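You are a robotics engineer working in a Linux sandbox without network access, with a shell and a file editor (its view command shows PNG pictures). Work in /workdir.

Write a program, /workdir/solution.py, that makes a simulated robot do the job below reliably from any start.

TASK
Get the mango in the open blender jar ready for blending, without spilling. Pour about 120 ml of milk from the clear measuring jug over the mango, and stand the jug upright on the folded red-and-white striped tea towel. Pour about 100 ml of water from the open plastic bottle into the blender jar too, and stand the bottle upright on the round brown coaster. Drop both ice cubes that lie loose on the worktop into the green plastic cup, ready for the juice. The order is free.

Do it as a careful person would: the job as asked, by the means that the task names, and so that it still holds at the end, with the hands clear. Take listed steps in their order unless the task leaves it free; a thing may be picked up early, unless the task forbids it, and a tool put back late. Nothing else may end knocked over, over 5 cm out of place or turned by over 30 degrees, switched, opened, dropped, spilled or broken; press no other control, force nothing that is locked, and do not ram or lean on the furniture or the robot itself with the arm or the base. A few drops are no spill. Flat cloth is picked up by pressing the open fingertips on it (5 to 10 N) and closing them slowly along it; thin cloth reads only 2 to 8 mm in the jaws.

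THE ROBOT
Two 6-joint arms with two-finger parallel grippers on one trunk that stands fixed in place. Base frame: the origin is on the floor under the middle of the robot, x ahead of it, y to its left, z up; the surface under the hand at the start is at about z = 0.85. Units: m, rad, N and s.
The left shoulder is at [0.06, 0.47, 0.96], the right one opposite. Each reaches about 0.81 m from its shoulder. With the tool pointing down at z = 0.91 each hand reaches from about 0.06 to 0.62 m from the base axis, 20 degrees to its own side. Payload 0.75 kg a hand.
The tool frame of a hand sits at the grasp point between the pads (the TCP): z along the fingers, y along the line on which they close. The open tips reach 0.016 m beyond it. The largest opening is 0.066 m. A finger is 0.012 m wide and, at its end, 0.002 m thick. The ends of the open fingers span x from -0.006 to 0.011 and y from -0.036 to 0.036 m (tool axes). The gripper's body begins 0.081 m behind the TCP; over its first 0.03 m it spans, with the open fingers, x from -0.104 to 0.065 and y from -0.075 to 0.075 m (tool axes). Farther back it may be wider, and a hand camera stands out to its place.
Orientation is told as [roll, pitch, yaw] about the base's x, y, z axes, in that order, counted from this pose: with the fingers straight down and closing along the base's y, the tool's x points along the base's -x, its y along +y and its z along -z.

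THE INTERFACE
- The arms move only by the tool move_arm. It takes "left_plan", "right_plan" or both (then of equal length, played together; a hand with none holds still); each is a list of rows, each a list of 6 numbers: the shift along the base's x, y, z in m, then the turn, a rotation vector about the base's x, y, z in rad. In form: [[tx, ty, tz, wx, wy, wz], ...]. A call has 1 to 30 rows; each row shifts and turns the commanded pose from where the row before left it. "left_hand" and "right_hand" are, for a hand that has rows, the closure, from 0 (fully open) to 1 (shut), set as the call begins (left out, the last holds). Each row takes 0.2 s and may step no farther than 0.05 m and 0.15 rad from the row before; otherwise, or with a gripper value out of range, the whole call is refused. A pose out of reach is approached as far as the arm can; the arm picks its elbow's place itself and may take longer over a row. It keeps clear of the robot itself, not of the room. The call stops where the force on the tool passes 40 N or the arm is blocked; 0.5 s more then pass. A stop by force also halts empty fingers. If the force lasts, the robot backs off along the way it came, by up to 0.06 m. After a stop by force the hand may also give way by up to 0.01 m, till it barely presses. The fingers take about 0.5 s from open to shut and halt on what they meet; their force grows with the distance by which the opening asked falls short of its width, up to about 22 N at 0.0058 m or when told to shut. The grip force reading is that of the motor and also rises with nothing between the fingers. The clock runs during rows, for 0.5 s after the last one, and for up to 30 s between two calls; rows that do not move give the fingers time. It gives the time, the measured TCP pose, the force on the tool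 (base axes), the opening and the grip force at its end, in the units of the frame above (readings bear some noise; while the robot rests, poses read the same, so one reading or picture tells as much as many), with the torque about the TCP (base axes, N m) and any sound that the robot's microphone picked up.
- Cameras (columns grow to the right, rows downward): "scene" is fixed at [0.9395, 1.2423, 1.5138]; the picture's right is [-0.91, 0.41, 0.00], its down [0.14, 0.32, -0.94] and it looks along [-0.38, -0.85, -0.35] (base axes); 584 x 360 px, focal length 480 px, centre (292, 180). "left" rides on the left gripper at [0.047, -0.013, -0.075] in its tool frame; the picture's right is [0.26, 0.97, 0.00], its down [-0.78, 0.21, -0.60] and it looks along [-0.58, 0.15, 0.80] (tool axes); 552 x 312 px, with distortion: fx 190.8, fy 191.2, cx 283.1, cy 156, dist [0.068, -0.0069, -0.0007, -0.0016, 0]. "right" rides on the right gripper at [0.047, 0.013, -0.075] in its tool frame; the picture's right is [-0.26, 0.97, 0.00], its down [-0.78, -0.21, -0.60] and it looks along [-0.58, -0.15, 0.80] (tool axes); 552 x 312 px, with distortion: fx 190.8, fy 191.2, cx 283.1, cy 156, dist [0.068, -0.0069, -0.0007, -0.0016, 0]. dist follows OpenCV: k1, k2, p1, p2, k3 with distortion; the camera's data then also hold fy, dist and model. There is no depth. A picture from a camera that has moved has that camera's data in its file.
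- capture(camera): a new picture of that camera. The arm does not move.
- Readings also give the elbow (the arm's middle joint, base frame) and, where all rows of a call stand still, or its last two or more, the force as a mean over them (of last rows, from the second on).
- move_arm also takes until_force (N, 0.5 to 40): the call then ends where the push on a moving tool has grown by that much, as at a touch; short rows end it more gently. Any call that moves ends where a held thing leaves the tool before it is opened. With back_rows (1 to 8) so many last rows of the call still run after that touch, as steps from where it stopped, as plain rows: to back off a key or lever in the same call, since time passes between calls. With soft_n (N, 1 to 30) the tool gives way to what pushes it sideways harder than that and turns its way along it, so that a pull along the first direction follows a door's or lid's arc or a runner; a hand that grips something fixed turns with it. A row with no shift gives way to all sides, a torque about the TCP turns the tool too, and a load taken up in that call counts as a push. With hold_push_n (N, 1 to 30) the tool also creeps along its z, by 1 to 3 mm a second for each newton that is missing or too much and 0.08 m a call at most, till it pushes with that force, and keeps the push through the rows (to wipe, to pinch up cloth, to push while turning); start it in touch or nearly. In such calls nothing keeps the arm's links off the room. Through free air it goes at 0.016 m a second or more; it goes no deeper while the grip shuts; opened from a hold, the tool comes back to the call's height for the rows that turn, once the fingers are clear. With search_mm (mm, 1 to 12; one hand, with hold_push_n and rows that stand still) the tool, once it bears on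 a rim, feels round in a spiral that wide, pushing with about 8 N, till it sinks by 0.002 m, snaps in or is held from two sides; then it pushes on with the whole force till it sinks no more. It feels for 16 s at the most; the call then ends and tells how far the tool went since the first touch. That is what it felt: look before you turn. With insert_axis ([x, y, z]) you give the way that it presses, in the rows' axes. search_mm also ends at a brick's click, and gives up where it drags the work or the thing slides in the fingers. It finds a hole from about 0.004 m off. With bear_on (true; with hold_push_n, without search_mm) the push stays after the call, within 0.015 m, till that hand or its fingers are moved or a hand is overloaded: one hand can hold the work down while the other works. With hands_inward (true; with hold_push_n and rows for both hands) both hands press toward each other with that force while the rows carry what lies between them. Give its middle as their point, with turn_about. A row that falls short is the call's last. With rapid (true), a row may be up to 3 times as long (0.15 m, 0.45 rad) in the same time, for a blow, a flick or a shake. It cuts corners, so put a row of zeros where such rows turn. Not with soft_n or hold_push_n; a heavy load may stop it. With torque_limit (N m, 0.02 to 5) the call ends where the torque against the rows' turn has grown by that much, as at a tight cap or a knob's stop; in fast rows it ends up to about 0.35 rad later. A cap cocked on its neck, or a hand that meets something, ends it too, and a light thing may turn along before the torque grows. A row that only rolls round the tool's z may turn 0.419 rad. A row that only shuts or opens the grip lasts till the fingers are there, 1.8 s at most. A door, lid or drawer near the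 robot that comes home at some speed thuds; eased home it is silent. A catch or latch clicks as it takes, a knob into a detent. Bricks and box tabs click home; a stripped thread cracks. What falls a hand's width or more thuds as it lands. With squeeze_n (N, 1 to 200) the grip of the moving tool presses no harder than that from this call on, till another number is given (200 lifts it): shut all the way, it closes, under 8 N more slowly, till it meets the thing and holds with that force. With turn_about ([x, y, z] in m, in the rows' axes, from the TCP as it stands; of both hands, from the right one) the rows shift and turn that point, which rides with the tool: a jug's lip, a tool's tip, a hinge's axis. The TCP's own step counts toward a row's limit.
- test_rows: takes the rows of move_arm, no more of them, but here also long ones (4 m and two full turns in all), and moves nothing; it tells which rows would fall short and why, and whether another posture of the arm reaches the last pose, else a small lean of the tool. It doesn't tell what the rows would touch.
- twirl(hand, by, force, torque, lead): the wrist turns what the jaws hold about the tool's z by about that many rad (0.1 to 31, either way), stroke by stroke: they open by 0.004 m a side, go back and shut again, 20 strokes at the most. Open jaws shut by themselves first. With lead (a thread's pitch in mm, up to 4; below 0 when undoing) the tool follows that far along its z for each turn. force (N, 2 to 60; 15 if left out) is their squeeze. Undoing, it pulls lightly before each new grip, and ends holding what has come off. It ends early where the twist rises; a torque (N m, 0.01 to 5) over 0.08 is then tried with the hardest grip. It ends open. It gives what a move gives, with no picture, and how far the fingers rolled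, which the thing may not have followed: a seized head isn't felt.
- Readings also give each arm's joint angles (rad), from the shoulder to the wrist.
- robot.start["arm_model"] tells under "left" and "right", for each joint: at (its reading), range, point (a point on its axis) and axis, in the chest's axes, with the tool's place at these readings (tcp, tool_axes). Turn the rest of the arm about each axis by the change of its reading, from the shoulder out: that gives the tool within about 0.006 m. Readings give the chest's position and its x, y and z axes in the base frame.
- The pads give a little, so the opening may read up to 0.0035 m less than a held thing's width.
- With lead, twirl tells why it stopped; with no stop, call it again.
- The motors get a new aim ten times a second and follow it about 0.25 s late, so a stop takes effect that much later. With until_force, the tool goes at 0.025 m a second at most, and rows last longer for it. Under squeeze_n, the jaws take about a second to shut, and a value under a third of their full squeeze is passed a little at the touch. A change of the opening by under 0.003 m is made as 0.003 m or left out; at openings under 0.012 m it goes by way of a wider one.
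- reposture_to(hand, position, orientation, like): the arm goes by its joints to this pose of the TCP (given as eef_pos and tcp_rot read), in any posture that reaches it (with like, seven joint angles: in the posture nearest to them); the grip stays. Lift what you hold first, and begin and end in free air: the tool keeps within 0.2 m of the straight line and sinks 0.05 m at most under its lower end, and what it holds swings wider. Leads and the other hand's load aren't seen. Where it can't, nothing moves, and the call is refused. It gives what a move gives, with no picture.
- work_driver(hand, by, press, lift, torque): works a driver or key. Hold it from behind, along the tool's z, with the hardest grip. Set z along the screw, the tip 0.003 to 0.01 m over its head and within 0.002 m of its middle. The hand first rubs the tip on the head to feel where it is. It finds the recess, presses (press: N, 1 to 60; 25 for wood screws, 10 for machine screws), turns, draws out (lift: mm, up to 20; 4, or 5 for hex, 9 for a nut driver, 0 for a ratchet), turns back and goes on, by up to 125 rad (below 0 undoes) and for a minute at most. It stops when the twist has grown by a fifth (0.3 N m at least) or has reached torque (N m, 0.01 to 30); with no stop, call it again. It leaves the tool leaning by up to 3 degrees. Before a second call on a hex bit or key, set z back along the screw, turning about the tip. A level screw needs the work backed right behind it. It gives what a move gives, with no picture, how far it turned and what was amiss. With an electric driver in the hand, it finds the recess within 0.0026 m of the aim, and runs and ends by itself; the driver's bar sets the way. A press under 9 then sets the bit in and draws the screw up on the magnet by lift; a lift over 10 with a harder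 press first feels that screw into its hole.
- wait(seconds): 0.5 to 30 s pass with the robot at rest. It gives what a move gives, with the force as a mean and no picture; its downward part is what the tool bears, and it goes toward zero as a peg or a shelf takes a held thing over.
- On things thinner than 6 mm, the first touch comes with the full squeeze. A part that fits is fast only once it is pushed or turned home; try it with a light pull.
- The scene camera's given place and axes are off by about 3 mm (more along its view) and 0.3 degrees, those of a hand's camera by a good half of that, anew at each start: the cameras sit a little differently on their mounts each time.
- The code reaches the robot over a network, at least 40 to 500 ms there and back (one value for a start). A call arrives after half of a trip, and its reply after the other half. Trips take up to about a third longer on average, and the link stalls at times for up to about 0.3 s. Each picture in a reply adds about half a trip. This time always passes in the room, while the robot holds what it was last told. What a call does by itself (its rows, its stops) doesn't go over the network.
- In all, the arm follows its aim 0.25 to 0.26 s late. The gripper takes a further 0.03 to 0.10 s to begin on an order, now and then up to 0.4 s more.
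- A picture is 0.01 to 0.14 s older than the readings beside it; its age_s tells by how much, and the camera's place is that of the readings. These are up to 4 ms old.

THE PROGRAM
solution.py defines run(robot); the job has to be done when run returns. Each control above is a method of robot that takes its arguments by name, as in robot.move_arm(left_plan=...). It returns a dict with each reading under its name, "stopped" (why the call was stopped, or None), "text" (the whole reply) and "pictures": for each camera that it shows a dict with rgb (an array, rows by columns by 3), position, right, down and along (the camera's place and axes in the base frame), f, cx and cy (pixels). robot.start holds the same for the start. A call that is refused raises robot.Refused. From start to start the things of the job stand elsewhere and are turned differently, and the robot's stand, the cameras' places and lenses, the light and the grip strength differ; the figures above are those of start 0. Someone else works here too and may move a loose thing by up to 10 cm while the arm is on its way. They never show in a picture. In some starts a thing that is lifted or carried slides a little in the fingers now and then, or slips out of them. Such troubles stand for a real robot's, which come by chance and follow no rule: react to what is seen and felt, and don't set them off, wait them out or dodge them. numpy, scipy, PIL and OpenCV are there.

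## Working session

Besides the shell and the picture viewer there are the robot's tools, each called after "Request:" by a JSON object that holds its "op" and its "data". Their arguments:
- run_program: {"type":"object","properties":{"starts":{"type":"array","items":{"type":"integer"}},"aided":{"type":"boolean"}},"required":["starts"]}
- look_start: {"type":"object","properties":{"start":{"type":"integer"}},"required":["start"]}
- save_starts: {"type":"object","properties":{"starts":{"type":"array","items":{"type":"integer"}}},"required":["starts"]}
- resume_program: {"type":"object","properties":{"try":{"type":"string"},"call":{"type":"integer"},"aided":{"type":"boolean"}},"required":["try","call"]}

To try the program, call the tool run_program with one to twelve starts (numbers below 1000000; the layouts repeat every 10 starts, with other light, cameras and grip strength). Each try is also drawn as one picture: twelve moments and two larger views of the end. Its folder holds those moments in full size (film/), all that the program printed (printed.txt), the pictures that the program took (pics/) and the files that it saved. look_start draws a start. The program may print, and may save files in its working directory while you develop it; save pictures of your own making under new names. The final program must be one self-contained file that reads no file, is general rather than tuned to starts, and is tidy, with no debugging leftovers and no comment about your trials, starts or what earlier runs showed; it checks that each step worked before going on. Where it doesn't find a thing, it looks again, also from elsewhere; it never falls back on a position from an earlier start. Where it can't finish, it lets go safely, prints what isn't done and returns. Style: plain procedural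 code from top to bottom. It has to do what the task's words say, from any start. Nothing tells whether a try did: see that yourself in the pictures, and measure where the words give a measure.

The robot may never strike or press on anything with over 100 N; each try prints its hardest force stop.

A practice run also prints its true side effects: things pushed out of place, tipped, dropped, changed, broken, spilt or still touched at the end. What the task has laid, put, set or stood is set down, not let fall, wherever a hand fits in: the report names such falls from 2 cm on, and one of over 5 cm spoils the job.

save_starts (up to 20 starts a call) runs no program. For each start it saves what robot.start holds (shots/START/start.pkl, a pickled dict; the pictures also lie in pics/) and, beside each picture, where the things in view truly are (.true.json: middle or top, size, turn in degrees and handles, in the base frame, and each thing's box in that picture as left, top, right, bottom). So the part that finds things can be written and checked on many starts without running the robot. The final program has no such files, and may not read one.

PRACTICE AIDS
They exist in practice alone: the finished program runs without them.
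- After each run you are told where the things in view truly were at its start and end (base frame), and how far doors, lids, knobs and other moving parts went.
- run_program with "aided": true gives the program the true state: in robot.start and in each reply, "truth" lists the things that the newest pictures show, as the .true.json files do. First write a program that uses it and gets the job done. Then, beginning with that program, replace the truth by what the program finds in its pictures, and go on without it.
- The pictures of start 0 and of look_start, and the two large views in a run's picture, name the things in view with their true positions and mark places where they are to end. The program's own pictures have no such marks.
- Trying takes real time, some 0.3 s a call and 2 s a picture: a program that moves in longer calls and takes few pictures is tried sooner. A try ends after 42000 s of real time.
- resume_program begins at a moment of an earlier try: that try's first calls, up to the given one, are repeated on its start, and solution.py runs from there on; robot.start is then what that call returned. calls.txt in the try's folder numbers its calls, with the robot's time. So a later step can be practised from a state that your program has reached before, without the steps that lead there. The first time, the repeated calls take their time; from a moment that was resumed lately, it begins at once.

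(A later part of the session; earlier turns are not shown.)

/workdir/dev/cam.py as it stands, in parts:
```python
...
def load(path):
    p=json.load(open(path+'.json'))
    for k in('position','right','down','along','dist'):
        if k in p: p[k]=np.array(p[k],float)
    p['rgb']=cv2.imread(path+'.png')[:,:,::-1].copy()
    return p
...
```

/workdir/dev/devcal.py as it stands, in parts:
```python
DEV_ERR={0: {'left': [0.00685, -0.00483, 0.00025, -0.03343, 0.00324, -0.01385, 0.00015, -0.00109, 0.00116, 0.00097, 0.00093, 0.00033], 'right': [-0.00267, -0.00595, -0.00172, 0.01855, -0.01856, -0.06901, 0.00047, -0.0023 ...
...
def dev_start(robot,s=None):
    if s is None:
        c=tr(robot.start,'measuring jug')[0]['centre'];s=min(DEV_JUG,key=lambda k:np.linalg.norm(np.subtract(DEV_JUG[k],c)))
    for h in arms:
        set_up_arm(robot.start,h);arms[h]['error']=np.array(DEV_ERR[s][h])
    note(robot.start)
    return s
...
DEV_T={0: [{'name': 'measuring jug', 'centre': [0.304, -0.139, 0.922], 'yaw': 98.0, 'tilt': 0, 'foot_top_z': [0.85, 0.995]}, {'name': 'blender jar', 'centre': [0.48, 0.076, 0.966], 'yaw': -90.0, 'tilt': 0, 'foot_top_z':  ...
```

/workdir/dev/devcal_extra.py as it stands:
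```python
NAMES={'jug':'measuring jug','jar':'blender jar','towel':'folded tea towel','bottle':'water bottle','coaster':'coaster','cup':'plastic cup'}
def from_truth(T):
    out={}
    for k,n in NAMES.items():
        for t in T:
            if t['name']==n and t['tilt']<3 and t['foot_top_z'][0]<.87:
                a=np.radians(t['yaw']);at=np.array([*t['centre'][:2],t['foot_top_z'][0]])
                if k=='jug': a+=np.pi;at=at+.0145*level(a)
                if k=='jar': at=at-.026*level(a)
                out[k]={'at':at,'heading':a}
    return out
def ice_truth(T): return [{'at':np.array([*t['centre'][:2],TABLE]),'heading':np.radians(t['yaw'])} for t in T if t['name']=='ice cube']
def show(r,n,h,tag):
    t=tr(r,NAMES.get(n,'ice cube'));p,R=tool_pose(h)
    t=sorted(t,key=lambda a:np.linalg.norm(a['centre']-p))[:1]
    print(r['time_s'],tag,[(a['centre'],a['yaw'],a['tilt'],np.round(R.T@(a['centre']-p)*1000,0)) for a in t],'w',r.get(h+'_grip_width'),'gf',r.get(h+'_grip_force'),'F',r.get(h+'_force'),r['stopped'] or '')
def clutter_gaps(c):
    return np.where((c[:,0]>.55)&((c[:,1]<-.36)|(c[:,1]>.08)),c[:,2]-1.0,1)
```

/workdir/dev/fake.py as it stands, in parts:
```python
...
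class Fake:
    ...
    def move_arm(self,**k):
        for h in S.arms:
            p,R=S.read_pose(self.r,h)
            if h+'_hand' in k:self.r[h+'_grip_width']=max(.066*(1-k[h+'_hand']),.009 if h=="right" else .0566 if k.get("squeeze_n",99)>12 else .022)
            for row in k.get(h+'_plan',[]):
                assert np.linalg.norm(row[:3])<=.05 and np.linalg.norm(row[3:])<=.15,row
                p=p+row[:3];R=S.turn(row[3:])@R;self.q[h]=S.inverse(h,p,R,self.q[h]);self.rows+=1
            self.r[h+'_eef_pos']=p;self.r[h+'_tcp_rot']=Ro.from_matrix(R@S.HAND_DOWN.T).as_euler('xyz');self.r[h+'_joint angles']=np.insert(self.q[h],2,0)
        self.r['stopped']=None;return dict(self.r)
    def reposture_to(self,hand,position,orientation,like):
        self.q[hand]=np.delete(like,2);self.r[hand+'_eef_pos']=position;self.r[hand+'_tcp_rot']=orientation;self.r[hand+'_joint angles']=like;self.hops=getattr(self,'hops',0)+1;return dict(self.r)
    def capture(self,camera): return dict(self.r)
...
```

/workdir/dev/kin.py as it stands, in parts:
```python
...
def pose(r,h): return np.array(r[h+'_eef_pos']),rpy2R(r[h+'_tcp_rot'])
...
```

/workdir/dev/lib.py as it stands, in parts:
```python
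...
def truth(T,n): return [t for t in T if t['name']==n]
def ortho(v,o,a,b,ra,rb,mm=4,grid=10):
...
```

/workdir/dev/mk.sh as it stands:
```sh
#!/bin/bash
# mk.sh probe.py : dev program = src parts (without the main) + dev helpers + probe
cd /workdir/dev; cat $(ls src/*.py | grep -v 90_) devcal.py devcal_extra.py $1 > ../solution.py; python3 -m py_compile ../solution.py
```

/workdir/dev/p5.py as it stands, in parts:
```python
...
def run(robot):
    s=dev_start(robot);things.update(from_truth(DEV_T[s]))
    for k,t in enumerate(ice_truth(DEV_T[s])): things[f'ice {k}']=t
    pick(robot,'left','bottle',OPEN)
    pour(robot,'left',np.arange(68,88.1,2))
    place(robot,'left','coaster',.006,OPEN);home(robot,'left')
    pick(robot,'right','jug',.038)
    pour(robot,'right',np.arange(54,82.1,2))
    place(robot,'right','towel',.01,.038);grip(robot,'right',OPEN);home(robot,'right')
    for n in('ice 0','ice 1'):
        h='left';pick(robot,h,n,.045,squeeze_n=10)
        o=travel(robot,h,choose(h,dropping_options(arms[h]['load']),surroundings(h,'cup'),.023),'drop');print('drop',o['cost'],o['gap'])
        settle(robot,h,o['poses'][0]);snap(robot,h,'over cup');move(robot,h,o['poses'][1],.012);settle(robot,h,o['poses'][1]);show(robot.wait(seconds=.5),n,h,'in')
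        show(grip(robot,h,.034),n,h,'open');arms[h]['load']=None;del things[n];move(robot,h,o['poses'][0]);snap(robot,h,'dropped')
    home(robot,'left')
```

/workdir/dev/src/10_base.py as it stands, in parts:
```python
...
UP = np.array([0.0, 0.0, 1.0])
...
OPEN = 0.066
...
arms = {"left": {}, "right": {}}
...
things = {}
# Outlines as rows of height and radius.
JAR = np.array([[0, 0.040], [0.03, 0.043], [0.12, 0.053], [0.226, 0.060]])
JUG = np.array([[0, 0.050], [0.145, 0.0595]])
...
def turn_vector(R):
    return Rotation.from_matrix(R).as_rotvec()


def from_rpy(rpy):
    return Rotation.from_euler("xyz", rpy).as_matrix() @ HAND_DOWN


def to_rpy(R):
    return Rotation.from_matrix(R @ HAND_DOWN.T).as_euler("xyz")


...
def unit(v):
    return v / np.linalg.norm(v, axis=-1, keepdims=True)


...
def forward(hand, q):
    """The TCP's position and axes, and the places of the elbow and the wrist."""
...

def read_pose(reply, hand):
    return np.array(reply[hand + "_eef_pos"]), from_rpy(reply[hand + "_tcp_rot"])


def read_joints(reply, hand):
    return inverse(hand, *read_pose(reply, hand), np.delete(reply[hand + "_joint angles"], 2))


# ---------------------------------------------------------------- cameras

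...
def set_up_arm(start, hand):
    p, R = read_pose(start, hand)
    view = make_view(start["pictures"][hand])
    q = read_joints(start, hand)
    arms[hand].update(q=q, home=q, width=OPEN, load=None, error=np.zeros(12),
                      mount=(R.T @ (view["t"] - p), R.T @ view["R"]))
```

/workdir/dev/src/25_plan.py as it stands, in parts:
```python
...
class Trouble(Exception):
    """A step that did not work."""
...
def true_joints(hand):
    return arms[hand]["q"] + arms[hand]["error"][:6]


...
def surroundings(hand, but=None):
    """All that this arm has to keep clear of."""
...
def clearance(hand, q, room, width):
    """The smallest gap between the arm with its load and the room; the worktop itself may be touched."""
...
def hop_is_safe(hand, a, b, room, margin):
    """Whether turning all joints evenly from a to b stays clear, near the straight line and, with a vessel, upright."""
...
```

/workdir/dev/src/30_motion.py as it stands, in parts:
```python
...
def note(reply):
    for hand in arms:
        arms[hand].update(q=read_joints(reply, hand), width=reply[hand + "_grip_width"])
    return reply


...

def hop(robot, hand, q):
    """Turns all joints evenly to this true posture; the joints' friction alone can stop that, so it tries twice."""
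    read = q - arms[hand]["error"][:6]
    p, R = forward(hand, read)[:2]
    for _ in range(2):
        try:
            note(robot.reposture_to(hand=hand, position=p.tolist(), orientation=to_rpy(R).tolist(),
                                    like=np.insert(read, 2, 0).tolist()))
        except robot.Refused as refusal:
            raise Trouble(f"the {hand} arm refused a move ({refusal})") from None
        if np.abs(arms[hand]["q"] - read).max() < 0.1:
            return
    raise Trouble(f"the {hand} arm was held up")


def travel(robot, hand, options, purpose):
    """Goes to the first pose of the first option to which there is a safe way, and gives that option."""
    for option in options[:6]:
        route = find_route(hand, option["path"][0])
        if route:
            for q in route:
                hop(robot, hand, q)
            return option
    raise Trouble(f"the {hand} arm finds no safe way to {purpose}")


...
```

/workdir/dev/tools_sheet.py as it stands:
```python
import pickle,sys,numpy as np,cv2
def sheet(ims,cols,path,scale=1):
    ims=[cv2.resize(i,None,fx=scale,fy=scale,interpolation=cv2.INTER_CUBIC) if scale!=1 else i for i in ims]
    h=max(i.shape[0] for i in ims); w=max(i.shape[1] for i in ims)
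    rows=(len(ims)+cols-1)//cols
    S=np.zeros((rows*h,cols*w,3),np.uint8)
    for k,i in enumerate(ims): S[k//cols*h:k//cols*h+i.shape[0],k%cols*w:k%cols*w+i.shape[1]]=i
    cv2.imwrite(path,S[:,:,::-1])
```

View /workdir/tmp/a.png

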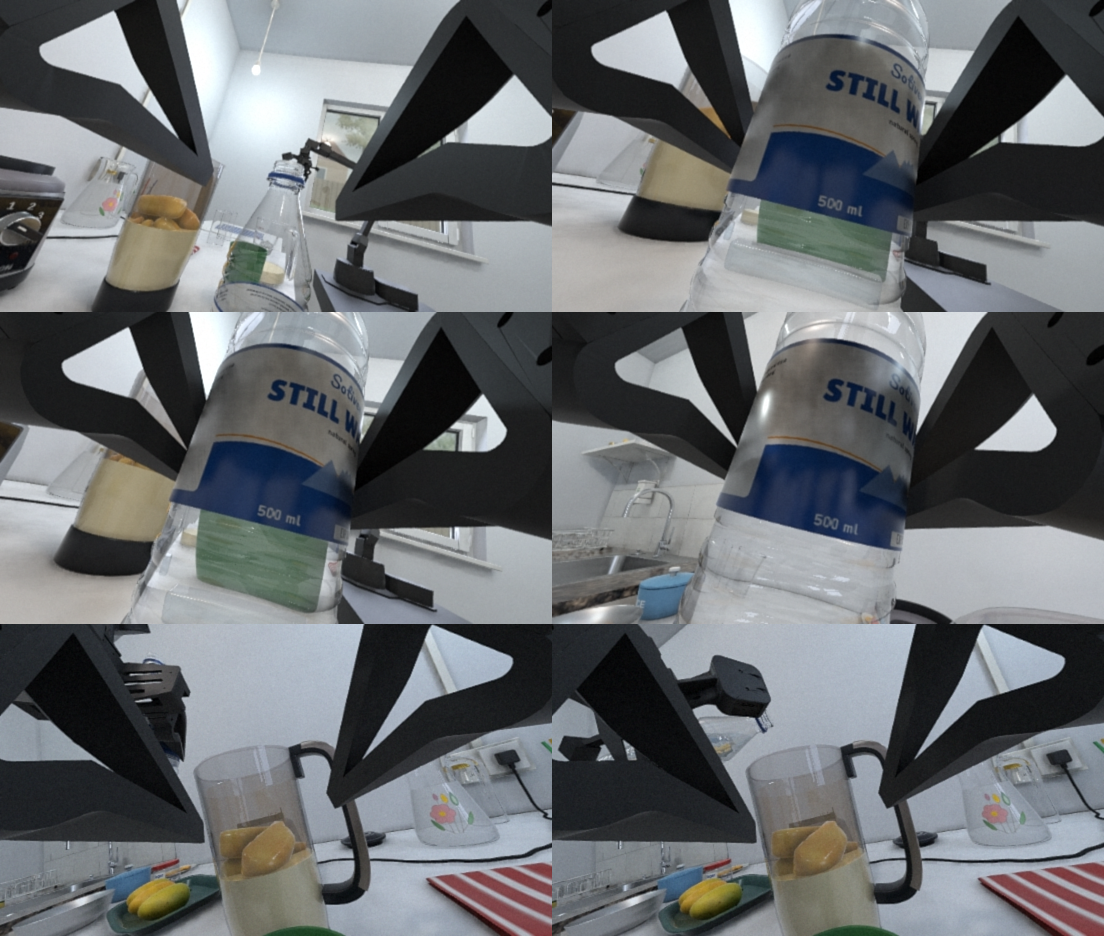

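View /workdir/tmp/b.png

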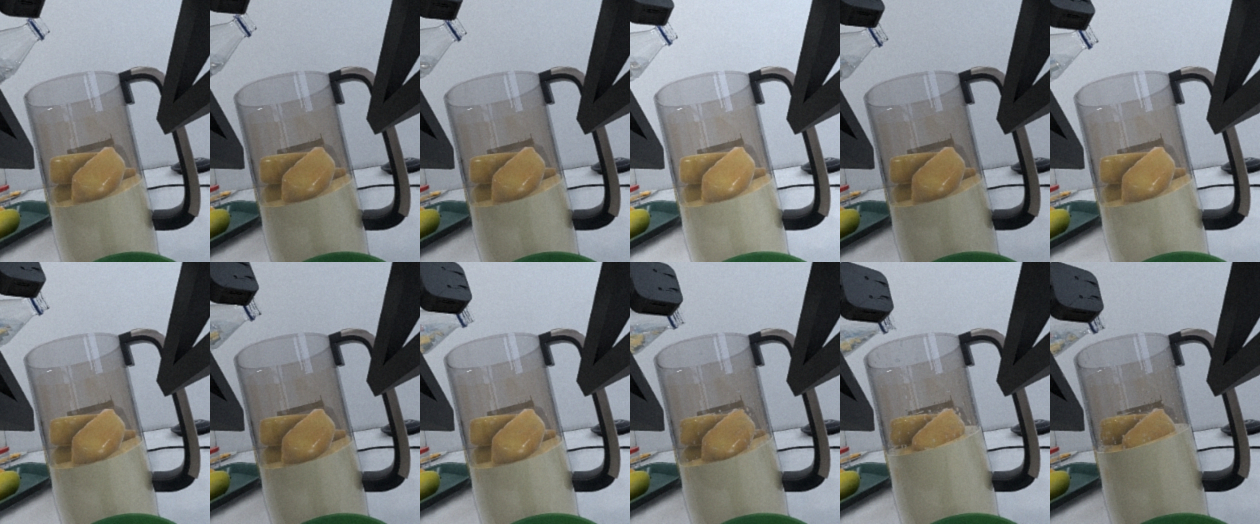

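```bash
cd /workdir/dev
cat > t2.py <<'E'
from lib import *
L=pickle.load(open('../runs/012_start7/log.pkl','rb'));L8=pickle.load(open('../runs/008_start7/log.pkl','rb'))
c=np.array([.53,.052,.85]);ims=[]
for v in (L[4],L[0],L[2]):
    d=unit((v['t']-c)*[1,1,0]);a=np.cross(UP,d);print(v['t'],np.linalg.norm((v['t']-c)[:2]))
    ims.append(ortho(v,c,a,UP,(-70,70),(-20,250),3,10))
sheet(ims,3,'../tmp/a.png',1)
E
python3 t2.py; cat > t3.py <<'E'
import sys;sys.argv=['','7']
src=open('fake.py').read().replace("self.q[hand]=np.delete(like,2);","print(hand,self.q[hand].round(2),'->',np.delete(like,2).round(2),np.round(position,3));self.q[hand]=np.delete(like,2);")
exec(src)
E
python3 t3.py | head -24
```

```text
[ 0.3114 -0.0617  1.0078] 0.246364555077938
[0.3261 0.385  1.0209] 0.39046731461178036
[0.3269 0.2999 0.9118] 0.3204727786894123
left [ 0.   -0.34  1.59 -0.    1.9   0.  ] -> [-0.03 -0.25  2.14 -1.36  0.24  1.42] [0.507 0.532 1.101]
left [-0.03 -0.25  2.14 -1.36  0.24  1.42] -> [-0.07 -0.12  2.24 -1.86 -1.45  1.05] [0.344 0.3   1.047]
bottle grasp 0.0932039422164056 0.062497595185186376 [ 0.2411  0.1909  2.3464 -1.5815 -1.1495  0.6493]
pour [290.  44.] 0.4204366603218042 0.021397530509330763 [ 0.9632  0.3747  1.2051 -1.2227  1.3839  1.3273] [ 0.9748  0.4855  1.2854 -1.5622  1.6731  0.1671]
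right [-0.   -0.34  1.59 -0.    1.9  -0.  ] -> [ 0.53 -0.3   1.65  0.24  1.28 -0.32] [ 0.347 -0.25   1.16 ]
right [ 0.53 -0.3   1.65  0.24  1.28 -0.32] -> [ 0.84  0.09  1.73  0.91  0.33 -1.03] [ 0.39  -0.026  1.093]
right [ 0.84  0.09  1.73  0.91  0.33 -1.03] -> [ 1.12  0.22  1.81  1.63 -0.53 -1.39] [ 0.39  -0.024  1.027]
watch 1.8216701363859513 0.03964083213258706 [ 0.3916 -0.0279  1.021 ] [ 1.1089  0.2208  1.8113  1.6613 -0.5259 -1.4004]
left [ 0.23  0.04  2.3  -1.63 -1.17  0.88] -> [ 0.59 -0.25  2.14 -1.36 -0.26  1.42] [0.41  0.176 1.12 ]
left [ 0.59 -0.25  2.14 -1.36 -0.26  1.42] -> [ 0.81  0.05  1.66 -1.15  0.64  1.18] [0.5   0.166 1.148]
left [ 0.81  0.05  1.66 -1.15  0.64  1.18] -> [ 0.95  0.37  1.2  -1.19  1.38  1.35] [0.5   0.165 1.144]
right [ 1.12  0.22  1.81  1.63 -0.53 -1.39] -> [ 0.84  0.09  1.73  0.91  0.33 -1.03] [ 0.39  -0.026  1.093]
right [ 0.84  0.09  1.73  0.91  0.33 -1.03] -> [ 0.53 -0.3   1.65  0.24  1.28 -0.32] [ 0.347 -0.25   1.16 ]
right [ 0.53 -0.3   1.65  0.24  1.28 -0.32] -> [-0.   -0.34  1.59 -0.    1.9  -0.  ] [ 0.3   -0.471  1.158]
left [ 0.95  0.37  1.2  -1.19  1.38  1.35] -> [ 0.81  0.05  1.66 -1.15  0.64  1.18] [0.5   0.166 1.148]
left [ 0.81  0.05  1.66 -1.15  0.64  1.18] -> [ 0.12 -0.14  2.12 -1.66 -0.76  1.29] [0.461 0.283 1.079]
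left [ 0.12 -0.14  2.12 -1.66 -0.76  1.29] -> [-0.35  0.01  2.27 -1.73 -1.27  0.93] [0.423 0.401 1.002]
place 0.09110708845097117 0.03599999999999978 [-0.335   0.0134  2.2732 -1.7665 -1.2572  0.907 ]
left [-0.54  0.16  2.32 -1.81 -1.35  0.69] -> [-0.81 -0.02  2.59 -2.01 -1.46  0.55] [0.299 0.459 0.945]
left [-0.81 -0.02  2.59 -2.01 -1.46  0.55] -> [-0.54 -0.25  2.14 -1.36  0.24  1.42] [0.42  0.742 1.101]
left [-0.54 -0.25  2.14 -1.36  0.24  1.42] -> [ 0.   -0.34  1.59 -0.    1.9   0.  ] [0.3   0.47  1.158]
right [-0.   -0.34  1.59 -0.    1.9  -0.  ] -> [ 0.6  -0.4   1.85 -0.07  1.06  0.29] [ 0.358 -0.28   1.132]
right [ 0.6  -0.4   1.85 -0.07  1.06  0.29] -> [ 0.94 -0.41  2.16 -0.55  0.54  0.78] [ 0.329 -0.193  1.085]
right [ 0.94 -0.41  2.16 -0.55  0.54  0.78] -> [ 1.31 -0.3   2.76  0.92 -0.72 -0.56] [ 0.243 -0.193  0.967]
```

View /workdir/tmp/a.png

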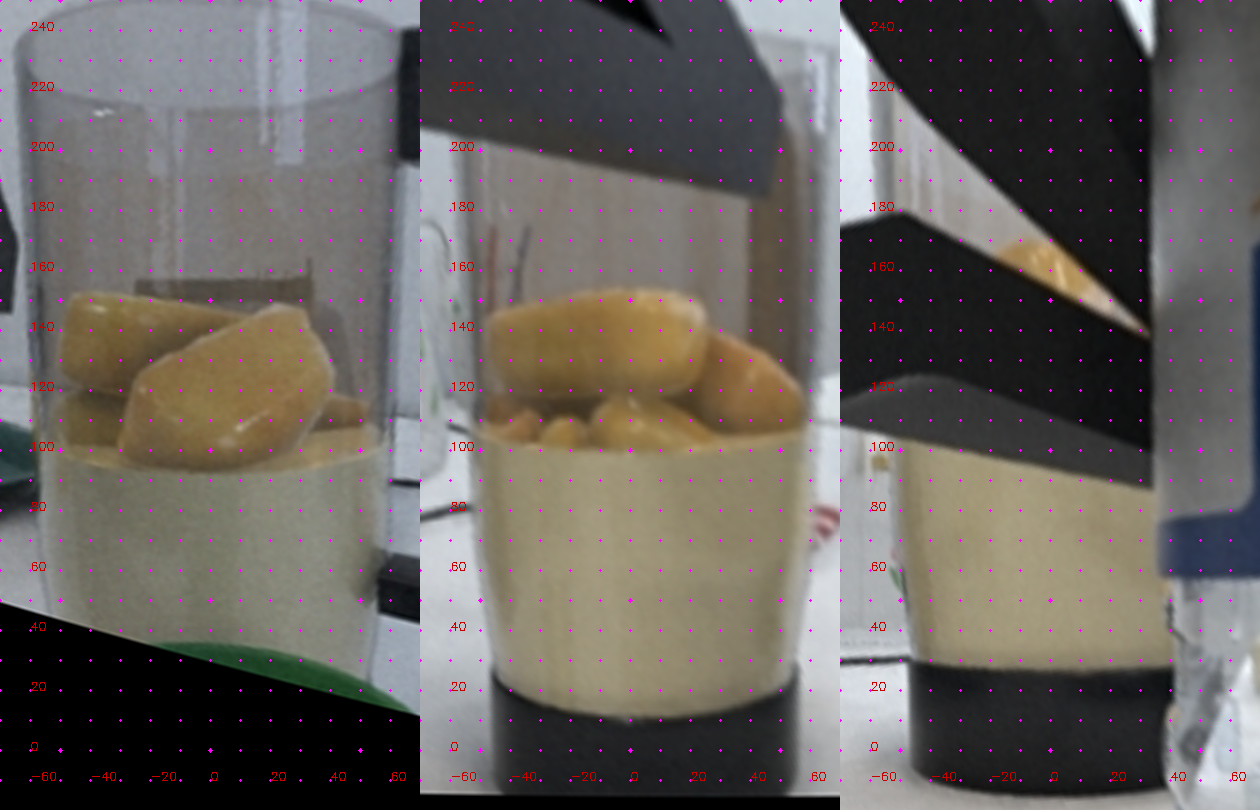

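```bash
cd /workdir/dev; tail -7 ../runs/012_start7/calls.txt; cat > p6.py <<'E'
def run(robot):
    st=robot.start;print(list(st))
    for h in arms: arms[h].update(error=np.array(DEV_ERR[7][h]))
    note(st);h='left';print(arms[h]['q'])
    def go(q):
        p,R=forward(h,np.array(q))[:2]
        try:
            r=note(robot.reposture_to(hand=h,position=p.tolist(),orientation=to_rpy(R).tolist(),like=np.insert(q,2,0).tolist()));print('ok',q,arms[h]['q'],r['time_s']);return True
        except robot.Refused as e:print('no',q,e)
    a=np.array([0.81,0.05,1.66,-1.15,0.64,1.18]);b=np.array([0.12,-0.14,2.12,-1.66,-0.76,1.29]);c=np.array([-0.35,0.01,2.27,-1.73,-1.27,0.93])
    go(a);go(b) or (go((a+b)/2),go(b));go(c)
    go(b);go(a) or (go((a+b)/2),go(a))
E
./mk.sh p6.py
```

```text
60 122.5 s capture
61 123.1 s capture
62 125.3 s reposture_to
63 127.5 s reposture_to
64 129.2 s reposture_to
65 131.0 s reposture_to
66 132.9 s reposture_to
```

Request:
{"op": "resume_program", "data": {"try": "012_start7", "call": 65, "aided": true}}

```text
start 7: the program ran to its end; ended at 144 s after 9 calls; force stops 0; side effects: water bottle is still touched; picture: runs/013_start7/film.png
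truly, at the start (base frame, m): measuring jug middle [0.352, -0.216, 0.922], turned 130.0 degrees; blender jar middle [0.53, 0.026, 0.966], turned -90.0 degrees; folded tea towel middle [0.661, -0.212, 0.858], turned 98.0 degrees; water bottle middle [0.338, 0.222, 0.956], turned -136.0 degrees; coaster middle [0.413, 0.404, 0.853], turned 92.0 degrees; ice cube middle [0.359, 0.084, 0.861], turned 13.0 degrees; plastic cup middle [0.392, -0.016, 0.9], turned -178.0 degrees; tea strainer middle [0.4, -0.45, 0.874], turned -90.0 degrees; spoon middle [0.34, 0.75, 0.859], turned -90.0 degrees; drinking glass middle [0.59, -0.42, 0.912], turned -50.0 degrees; drinking glass middle [0.6, -0.55, 0.912], turned -30.0 degrees
truly, at the end (base frame, m): measuring jug middle [0.352, -0.216, 0.922], turned 130.0 degrees; blender jar middle [0.53, 0.026, 0.966], turned -90.0 degrees; folded tea towel middle [0.661, -0.212, 0.858], turned 98.0 degrees; water bottle middle [0.487, 0.161, 1.158], turned -55.0 degrees; coaster middle [0.413, 0.404, 0.853], turned 92.0 degrees; ice cube middle [0.359, 0.084, 0.861], turned 13.0 degrees; plastic cup middle [0.392, -0.016, 0.9], turned -178.0 degrees; mango piece middle [0.516, 0.034, 0.975], turned -21.0 degrees; blender speed dial middle [0.645, 0.15, 0.936], turned to 0.0 degrees (shut 0.0, open 120.0); drive coupling middle [0.74, 0.15, 0.993], turned to -0.0 degrees (shut 0.0, open 360.0); tea strainer middle [0.4, -0.45, 0.874], turned -90.0 degrees; blender base middle [0.74, 0.15, 0.931], turned -90.0 degrees; mango middle [0.668, 0.398, 0.883], turned -28.0 degrees; drinking glass middle [0.59, -0.42, 0.912], turned -50.0 degrees; drinking glass middle [0.6, -0.55, 0.912], turned -30.0 degrees
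truly, parts that move: blender speed dial turns from 0 (shut) to 120 (open) degrees: 0 at the start, 0 to 0 on the way, 0 at the end; drive coupling turns from 0 (shut) to 360 (open) degrees: -0 at the start, -0 to -0 on the way, -0 at the end; top counter drawer slides from 0 (shut) to 475 (open) mm: 0 at the start, 0 to 0 on the way, 0 at the end
['stopped', 'text', 'time_s', 'left_eef_pos', 'left_tcp_rot', 'left_force', 'left_moment', 'left_grip_width', 'left_grip_force', 'left_joint angles', 'left_elbow', 'right_eef_pos', 'right_tcp_rot', 'right_force', 'right_moment', 'right_grip_width', 'right_grip_force', 'right_joint angles', 'right_elbow', 'chest position', 'chest axes', 'truth', 'pictures', 'arm_model']
[ 0.7697  0.3701  1.2062 -1.0049  0.9356  1.0482]
ok [ 0.81  0.05  1.66 -1.15  0.64  1.18] [ 0.8079  0.0992  1.6589 -1.1412  0.6464  1.1814] 132.6
no [ 0.12 -0.14  2.12 -1.66 -0.76  1.29] it found no way there; nothing moved
ok [ 0.465 -0.045  1.89  -1.405 -0.06   1.235] [ 0.4677 -0.0008  1.8937 -1.3492 -0.0542  1.1803] 134.7
ok [ 0.12 -0.14  2.12 -1.66 -0.76  1.29] [ 0.1225 -0.1028  2.1223 -1.6628 -0.7505  1.2888] 136.6
ok [-0.35  0.01  2.27 -1.73 -1.27  0.93] [-0.3438  0.0102  2.2732 -1.73   -1.2558  0.9273] 138.2
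ok [ 0.12 -0.14  2.12 -1.66 -0.76  1.29] [ 0.117  -0.103   2.1365 -1.6647 -0.7655  1.2919] 139.9
no [ 0.81  0.05  1.66 -1.15  0.64  1.18] it found no way there; nothing moved
ok [ 0.465 -0.045  1.89  -1.405 -0.06   1.235] [ 0.4616 -0.039   1.909  -1.3801 -0.0679  1.2077] 142.0
ok [ 0.81  0.05  1.66 -1.15  0.64  1.18] [ 0.8068  0.0565  1.6757 -1.1396  0.6348  1.1731] 143.9
```

```bash
cd /workdir/dev; cat > p6.py <<'E'
def run(robot):
    s=dev_start(robot);things.update(from_truth(DEV_T[s]));h='right';rng=np.random.default_rng(0);room=surroundings(h)
    def go(q):
        p,R=forward(h,np.array(q))[:2]
        try:
            r=note(robot.reposture_to(hand=h,position=p.tolist(),orientation=to_rpy(R).tolist(),like=np.insert(q,2,0).tolist()));return np.abs(np.delete(r[h+'_joint angles'],2)-q).max()
        except robot.Refused as e:return -1
    out=[]
    while len(out)<70:
        a=true_joints(h);q=np.array([rng.uniform(0,1),rng.uniform(-.6,.3),rng.uniform(1.2,2.2),rng.uniform(-2.2,2.2),rng.choice([-1,1])*rng.uniform(.2,1.4),0]);q[5]=np.clip(-q[3]+rng.uniform(-1,1),-2.9,2.9)
        p=forward(h,q)[0]
        if not(1.1<p[2]<1.35 and p[1]>-.55) or clearance(h,q,room,OPEN)<.05 or not hop_is_safe(h,a,q,room,.04):continue
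        e=go(q-arms[h]['error'][:6]);P=np.array([forward(h,a+f*(q-a))[0] for f in np.linspace(0,1,21)])
        out.append(e)
        if e<0 or e>.08:print(round(e,2),a.round(2),q.round(2),'rise',round(P[:,2].max()-max(P[0,2],P[-1,2]),3),'sink',round(min(P[0,2],P[-1,2])-P[:,2].min(),3),'dev',np.linalg.norm(P-np.linspace(P[0],P[-1],21),axis=1).max().round(3),'len',np.linalg.norm(P[0]-P[-1]).round(3),arms[h]['q'].round(2))
    print(np.round(out,2))
E
./mk.sh p6.py
```

```text
(no output)
```

Request:
{"op": "run_program", "data": {"starts": [7], "aided": true}}

```text
start 7: the program ran to its end; ended at 167 s after 70 calls; force stops 0; side effects: none; picture: runs/014_start7/film.png
truly, at the start (base frame, m): measuring jug middle [0.352, -0.216, 0.922], turned 130.0 degrees; blender jar middle [0.53, 0.026, 0.966], turned -90.0 degrees; folded tea towel middle [0.661, -0.212, 0.858], turned 98.0 degrees; water bottle middle [0.338, 0.222, 0.956], turned -136.0 degrees; coaster middle [0.413, 0.404, 0.853], turned 92.0 degrees; ice cube middle [0.359, 0.084, 0.861], turned 13.0 degrees; plastic cup middle [0.392, -0.016, 0.9], turned -178.0 degrees; tea strainer middle [0.4, -0.45, 0.874], turned -90.0 degrees; spoon middle [0.34, 0.75, 0.859], turned -90.0 degrees; drinking glass middle [0.59, -0.42, 0.912], turned -50.0 degrees; drinking glass middle [0.6, -0.55, 0.912], turned -30.0 degrees
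truly, at the end (base frame, m): measuring jug middle [0.352, -0.216, 0.922], turned 130.0 degrees; blender jar middle [0.53, 0.026, 0.966], turned -90.0 degrees; folded tea towel middle [0.661, -0.212, 0.858], turned 98.0 degrees; water bottle middle [0.338, 0.222, 0.956], turned -136.0 degrees; coaster middle [0.413, 0.404, 0.853], turned 92.0 degrees; ice cube middle [0.359, 0.084, 0.861], turned 13.0 degrees; plastic cup middle [0.392, -0.016, 0.9], turned -178.0 degrees; tea strainer middle [0.4, -0.45, 0.874], turned -90.0 degrees; drinking glass middle [0.6, -0.55, 0.912], turned -30.0 degrees; drinking glass middle [0.59, -0.42, 0.912], turned -50.0 degrees; spoon middle [0.34, 0.75, 0.859], turned -90.0 degrees
truly, parts that move: blender speed dial turns from 0 (shut) to 120 (open) degrees: 0 at the start, 0 to 0 on the way, 0 at the end; drive coupling turns from 0 (shut) to 360 (open) degrees: -0 at the start, -0 to -0 on the way, -0 at the end
-1 [ 0.36 -0.08  1.52  0.41  0.68  0.36] [ 0.44  0.26  1.7  -0.33 -0.94  1.32] rise 0.004 sink 0.003 dev 0.07 len 0.087 [ 0.37 -0.08  1.52  0.39  0.68  0.37]
-1 [ 0.71 -0.21  1.71 -1.32  0.43  1.44] [ 0.14  0.07  1.67 -0.77 -1.21  0.41] rise 0.0 sink 0.01 dev 0.063 len 0.082 [ 0.72 -0.21  1.71 -1.34  0.43  1.45]
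-1 [ 0.87  0.27  1.25 -1.62 -1.2   1.98] [ 0.98  0.08  1.79  0.17 -1.14 -0.4 ] rise 0.032 sink 0.0 dev 0.074 len 0.173 [ 0.87  0.27  1.24 -1.65 -1.2   1.99]
-1 [ 0.78 -0.17  1.41 -1.01  0.89  0.86] [ 0.66 -0.12  1.62 -0.65 -0.25  1.62] rise 0.0 sink 0.004 dev 0.028 len 0.126 [ 0.79 -0.17  1.41 -1.04  0.89  0.87]
-1 [ 0.29  0.29  1.26  1.5  -0.4  -1.46] [ 0.07  0.28  1.77 -0.72 -1.21  0.7 ] rise 0.016 sink 0.0 dev 0.095 len 0.128 [ 0.3   0.29  1.26  1.47 -0.4  -1.45]
-1 [ 0.29  0.29  1.26  1.5  -0.4  -1.46] [ 0.2  -0.06  2.09  0.14 -1.09 -0.23] rise 0.004 sink 0.007 dev 0.052 len 0.161 [ 0.3   0.29  1.26  1.47 -0.4  -1.45]
-1 [ 0.63 -0.57  1.96  2.03 -1.21 -1.39] [ 0.22  0.22  1.98 -0.23 -1.36 -0.12] rise 0.073 sink 0.0 dev 0.114 len 0.223 [ 0.63 -0.57  1.95  2.   -1.21 -1.38]
-1 [ 0.63 -0.57  1.96  2.03 -1.21 -1.39] [ 0.48  0.2   1.42 -0.05 -0.4  -0.48] rise 0.083 sink 0.0 dev 0.114 len 0.347 [ 0.63 -0.57  1.95  2.   -1.21 -1.38]
[ 0.03  0.01  0.01 -1.    0.02  0.02  0.03  0.01  0.03  0.02  0.01  0.03  0.01  0.03  0.02  0.01  0.02  0.01  0.01  0.01  0.02  0.02  0.04  0.03  0.01  0.04  0.02  0.01  0.03  0.01  0.01  0.03  0.03
 -1.    0.01  0.03  0.01  0.04  0.03  0.01  0.04  0.03  0.02  0.02  0.02  0.04  0.01  0.01 -1.    0.03  0.02 -1.    0.    0.03  0.    0.03  0.03  0.02  0.02  0.01 -1.   -1.    0.02 -1.   -1.    0.01
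  0.02  0.02  0.04  0.03]
```

```bash
cd /workdir/dev
python3 - <<'E'
s=open('src/30_motion.py').read()
old=s[s.index('def hop('):s.index('def travel(')]
new='''def hop(robot, hand, q, splits=3):
    """Turns all joints evenly to this true posture, in halves where the robot refuses it or stops short."""
    read = q - arms[hand]["error"][:6]
    p, R = forward(hand, read)[:2]
    try:
        note(robot.reposture_to(hand=hand, position=p.tolist(), orientation=to_rpy(R).tolist(),
                                like=np.insert(read, 2, 0).tolist()))
    except robot.Refused:
        pass
    reached, axes = forward(hand, arms[hand]["q"])[:2]
    if np.linalg.norm(reached - p) > 0.04 or np.linalg.norm(turn_vector(axes @ R.T)) > 0.1:
        if splits == 0:
            raise Trouble(f"the {hand} arm was held up")
        hop(robot, hand, (true_joints(hand) + q) / 2, splits - 1)
        hop(robot, hand, q, splits - 1)


'''
open('src/30_motion.py','w').write(s.replace(old,new))
s=open('src/10_base.py').read()
old=s[s.index('def read_pose'):s.index('# ---------------------------------------------------------------- cameras')]
new='''def read_joints(reply, hand):
    return np.delete(reply[hand + "_joint angles"], 2)


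'''
s=s.replace(old,new).replace('p, R = read_pose(start, hand)','p, R = np.array(start[hand + "_eef_pos"]), from_rpy(start[hand + "_tcp_rot"])')
s=s.replace("JAR = np.array([[0, 0.040], [0.03, 0.043], [0.12, 0.053], [0.226, 0.060]])","JAR = np.array([[0, 0.049], [0.035, 0.050], [0.105, 0.056], [0.226, 0.0615]])")
open('src/10_base.py','w').write(s)
s=open('fake.py').read()
s=s.replace("p,R=S.read_pose(self.r,h)","p,R=S.forward(h,self.q[h])[:2]")
open('fake.py','w').write(s)
s=open('p5.py').read()
s=s.replace("np.arange(68,88.1,2)","np.arange(83,99.1,1)").replace("np.arange(54,82.1,2)","np.arange(56,86.1,2)")
open('p5.py','w').write(s)
E
./mk.sh p5.py; python3 fake.py 7 | tail -3
```

```text
ice 1 grasp 0.3766970270612139 0.03140192378864679 [ 1.2667  0.6593  1.3206 -0.5752  1.0592  1.5109]
drop 0.5151528251994317 0.0406984155135702
rows 502 hops 46 time 1.7445261478424072
```

Request:
{"op": "run_program", "data": {"starts": [7], "aided": true}}

```text
start 7: the program ran to its end; ended at 480 s after 271 calls; force stops 0; side effects: none; picture: runs/015_start7/film.png
truly, at the start (base frame, m): measuring jug middle [0.352, -0.216, 0.922], turned 130.0 degrees; blender jar middle [0.53, 0.026, 0.966], turned -90.0 degrees; folded tea towel middle [0.661, -0.212, 0.858], turned 98.0 degrees; water bottle middle [0.338, 0.222, 0.956], turned -136.0 degrees; coaster middle [0.413, 0.404, 0.853], turned 92.0 degrees; ice cube middle [0.359, 0.084, 0.861], turned 13.0 degrees; plastic cup middle [0.392, -0.016, 0.9], turned -178.0 degrees; tea strainer middle [0.4, -0.45, 0.874], turned -90.0 degrees; spoon middle [0.34, 0.75, 0.859], turned -90.0 degrees; drinking glass middle [0.59, -0.42, 0.912], turned -50.0 degrees; drinking glass middle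 [0.6, -0.55, 0.912], turned -30.0 degrees
truly, at the end (base frame, m): measuring jug middle [0.649, -0.214, 0.939], turned 150.0 degrees; blender jar middle [0.53, 0.026, 0.966], turned -90.0 degrees; folded tea towel middle [0.663, -0.212, 0.858], turned 98.0 degrees; water bottle middle [0.386, 0.424, 0.962], turned -46.0 degrees; coaster middle [0.413, 0.404, 0.853], turned 92.0 degrees; ice cube middle [0.393, -0.013, 0.865], turned -98.0 degrees; plastic cup middle [0.392, -0.015, 0.9], turned -179.0 degrees; ice cube middle [0.395, -0.002, 0.888], turned -10.0 degrees; tea strainer middle [0.4, -0.45, 0.874], turned -90.0 degrees; drinking glass middle [0.59, -0.42, 0.912], turned -50.0 degrees; drinking glass middle [0.6, -0.55, 0.912], turned -30.0 degrees
truly, parts that move: blender speed dial turns from 0 (shut) to 120 (open) degrees: 0 at the start, 0 to 0 on the way, 0 at the end; drive coupling turns from 0 (shut) to 360 (open) degrees: -0 at the start, -0 to -0 on the way, -0 at the end; pulse button slides from 0 (shut) to 3 (open) mm: -0 at the start, -0 to -0 on the way, -0 at the end; top counter drawer slides from 0 (shut) to 475 (open) mm: 0 at the start, 0 to 0 on the way, 0 at the end; second counter drawer slides from 0 (shut) to 475 (open) mm: 0 at the start, 0 to 0 on the way, 0 at the end; left counter cupboard door turns from 0 (shut) to 108 (open) degrees: 0 at the start, 0 to 0 on the way, 0 at the end
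3, 0.9, 4.7] 
372.5 down 28.6 [([0.649, -0.214, 0.96], 150.0, 1, array([ 17., -83.,  -2.]))] w 0.006 gf 33.2 F [3.3, 1.0, 4.5] 
373.9 down 24.8 [([0.648, -0.214, 0.956], 150.0, 1, array([ 18., -83.,  -2.]))] w 0.006 gf 33.5 F [3.5, 0.8, 4.2] 
375.2 down 20.1 [([0.648, -0.215, 0.951], 150.0, 2, array([ 18., -83.,  -2.]))] w 0.006 gf 33.5 F [2.4, 0.3, 4.3] 
376.5 down 16.3 [([0.648, -0.215, 0.947], 150.0, 1, array([ 18., -83.,  -2.]))] w 0.006 gf 33.0 F [2.4, 0.8, 3.4] 
377.8 down 12.4 [([0.648, -0.214, 0.943], 150.0, 1, array([ 18., -83.,  -2.]))] w 0.006 gf 32.5 F [2.8, 0.7, 4.8] 
379.1 down 9.8 [([0.649, -0.214, 0.941], 150.0, 1, array([ 18., -83.,  -2.]))] w 0.006 gf 32.7 F [3.0, 0.6, 5.0] 
380.3 down 7.2 [([0.648, -0.214, 0.94], 150.0, 1, array([ 17., -83.,  -2.]))] w 0.006 gf 33.4 F [3.0, 1.2, 5.6] 
381.6 down 5.7 [([0.649, -0.214, 0.939], 150.0, 0, array([ 17., -84.,  -2.]))] w 0.006 gf 32.9 F [-0.4, -1.1, 7.1] 
384.3 open [([0.649, -0.214, 0.939], 150.0, 0, array([ 17., -83.,  -2.]))] w 0.038 gf 0.1 F [1.9, 1.6, 0.9] 
386.9 away [([0.649, -0.214, 0.939], 150.0, 0, array([ -7., -86.,  48.]))] w 0.038 gf 0.1 F [17.1, 6.4, -6.5] 
ice 0 grasp 0.34668878718527707 0.0314019237886469 [ 0.8024  0.344   1.8752  0.5384  0.5266 -0.9568]
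411.4 at [([0.359, 0.084, 0.861], 13.0, 0, array([2., 0., 8.]))] w 0.0449 gf 0.0 F [-8.5, 7.9, 4.1] 
415.1 grip [([0.362, 0.085, 0.861], 13.0, 0, array([2., 3., 8.]))] w 0.0224 gf 8.8 F [-9.2, 8.7, 3.1] 
418.1 lift [([0.362, 0.085, 0.89], 13.0, 2, array([ 2.,  3., 10.]))] w 0.0224 gf 8.9 F [0.8, -0.9, -9.4] 
drop 0.5348373131529947 0.04024165477793737
432.9 in [([0.394, -0.016, 0.94], 50.0, 3, array([ 1.,  2., 11.]))] w 0.0224 gf 8.6 F [2.0, -1.9, -2.8] 
434.8 open [([0.393, -0.013, 0.865], -103.0, 90, array([34.,  4., 78.]))] w 0.0344 gf 0.0 F [-0.4, 1.7, -4.7] 
ice 1 grasp 0.3766970270612139 0.03140192378864679 [ 1.2667  0.6593  1.3206 -0.5752  1.0592  1.5109]
452.3 at [([0.315, -0.015, 0.861], -1.0, 0, array([ 1., -1.,  8.]))] w 0.0454 gf 0.1 F [-2.2, 3.3, 5.1] 
455.9 grip [([0.315, -0.014, 0.861], -1.0, 0, array([ 1., -1.,  6.]))] w 0.0224 gf 10.1 F [-5.4, 16.7, 1.0] 
459.0 lift [([0.316, -0.011, 0.886], -1.0, 3, array([-0., -2.,  6.]))] w 0.0224 gf 8.7 F [0.4, -1.0, -8.5] 
drop 0.5038194825683322 0.03856658284954684
470.4 in [([0.394, -0.011, 0.942], -40.0, 6, array([1., 2., 5.]))] w 0.0224 gf 9.5 F [5.6, -9.2, 4.9] 
472.4 open [([0.396, -0.002, 0.888], -10.0, 1, array([27., 10., 53.]))] w 0.0344 gf 0.0 F [6.0, -8.7, 3.9]
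```

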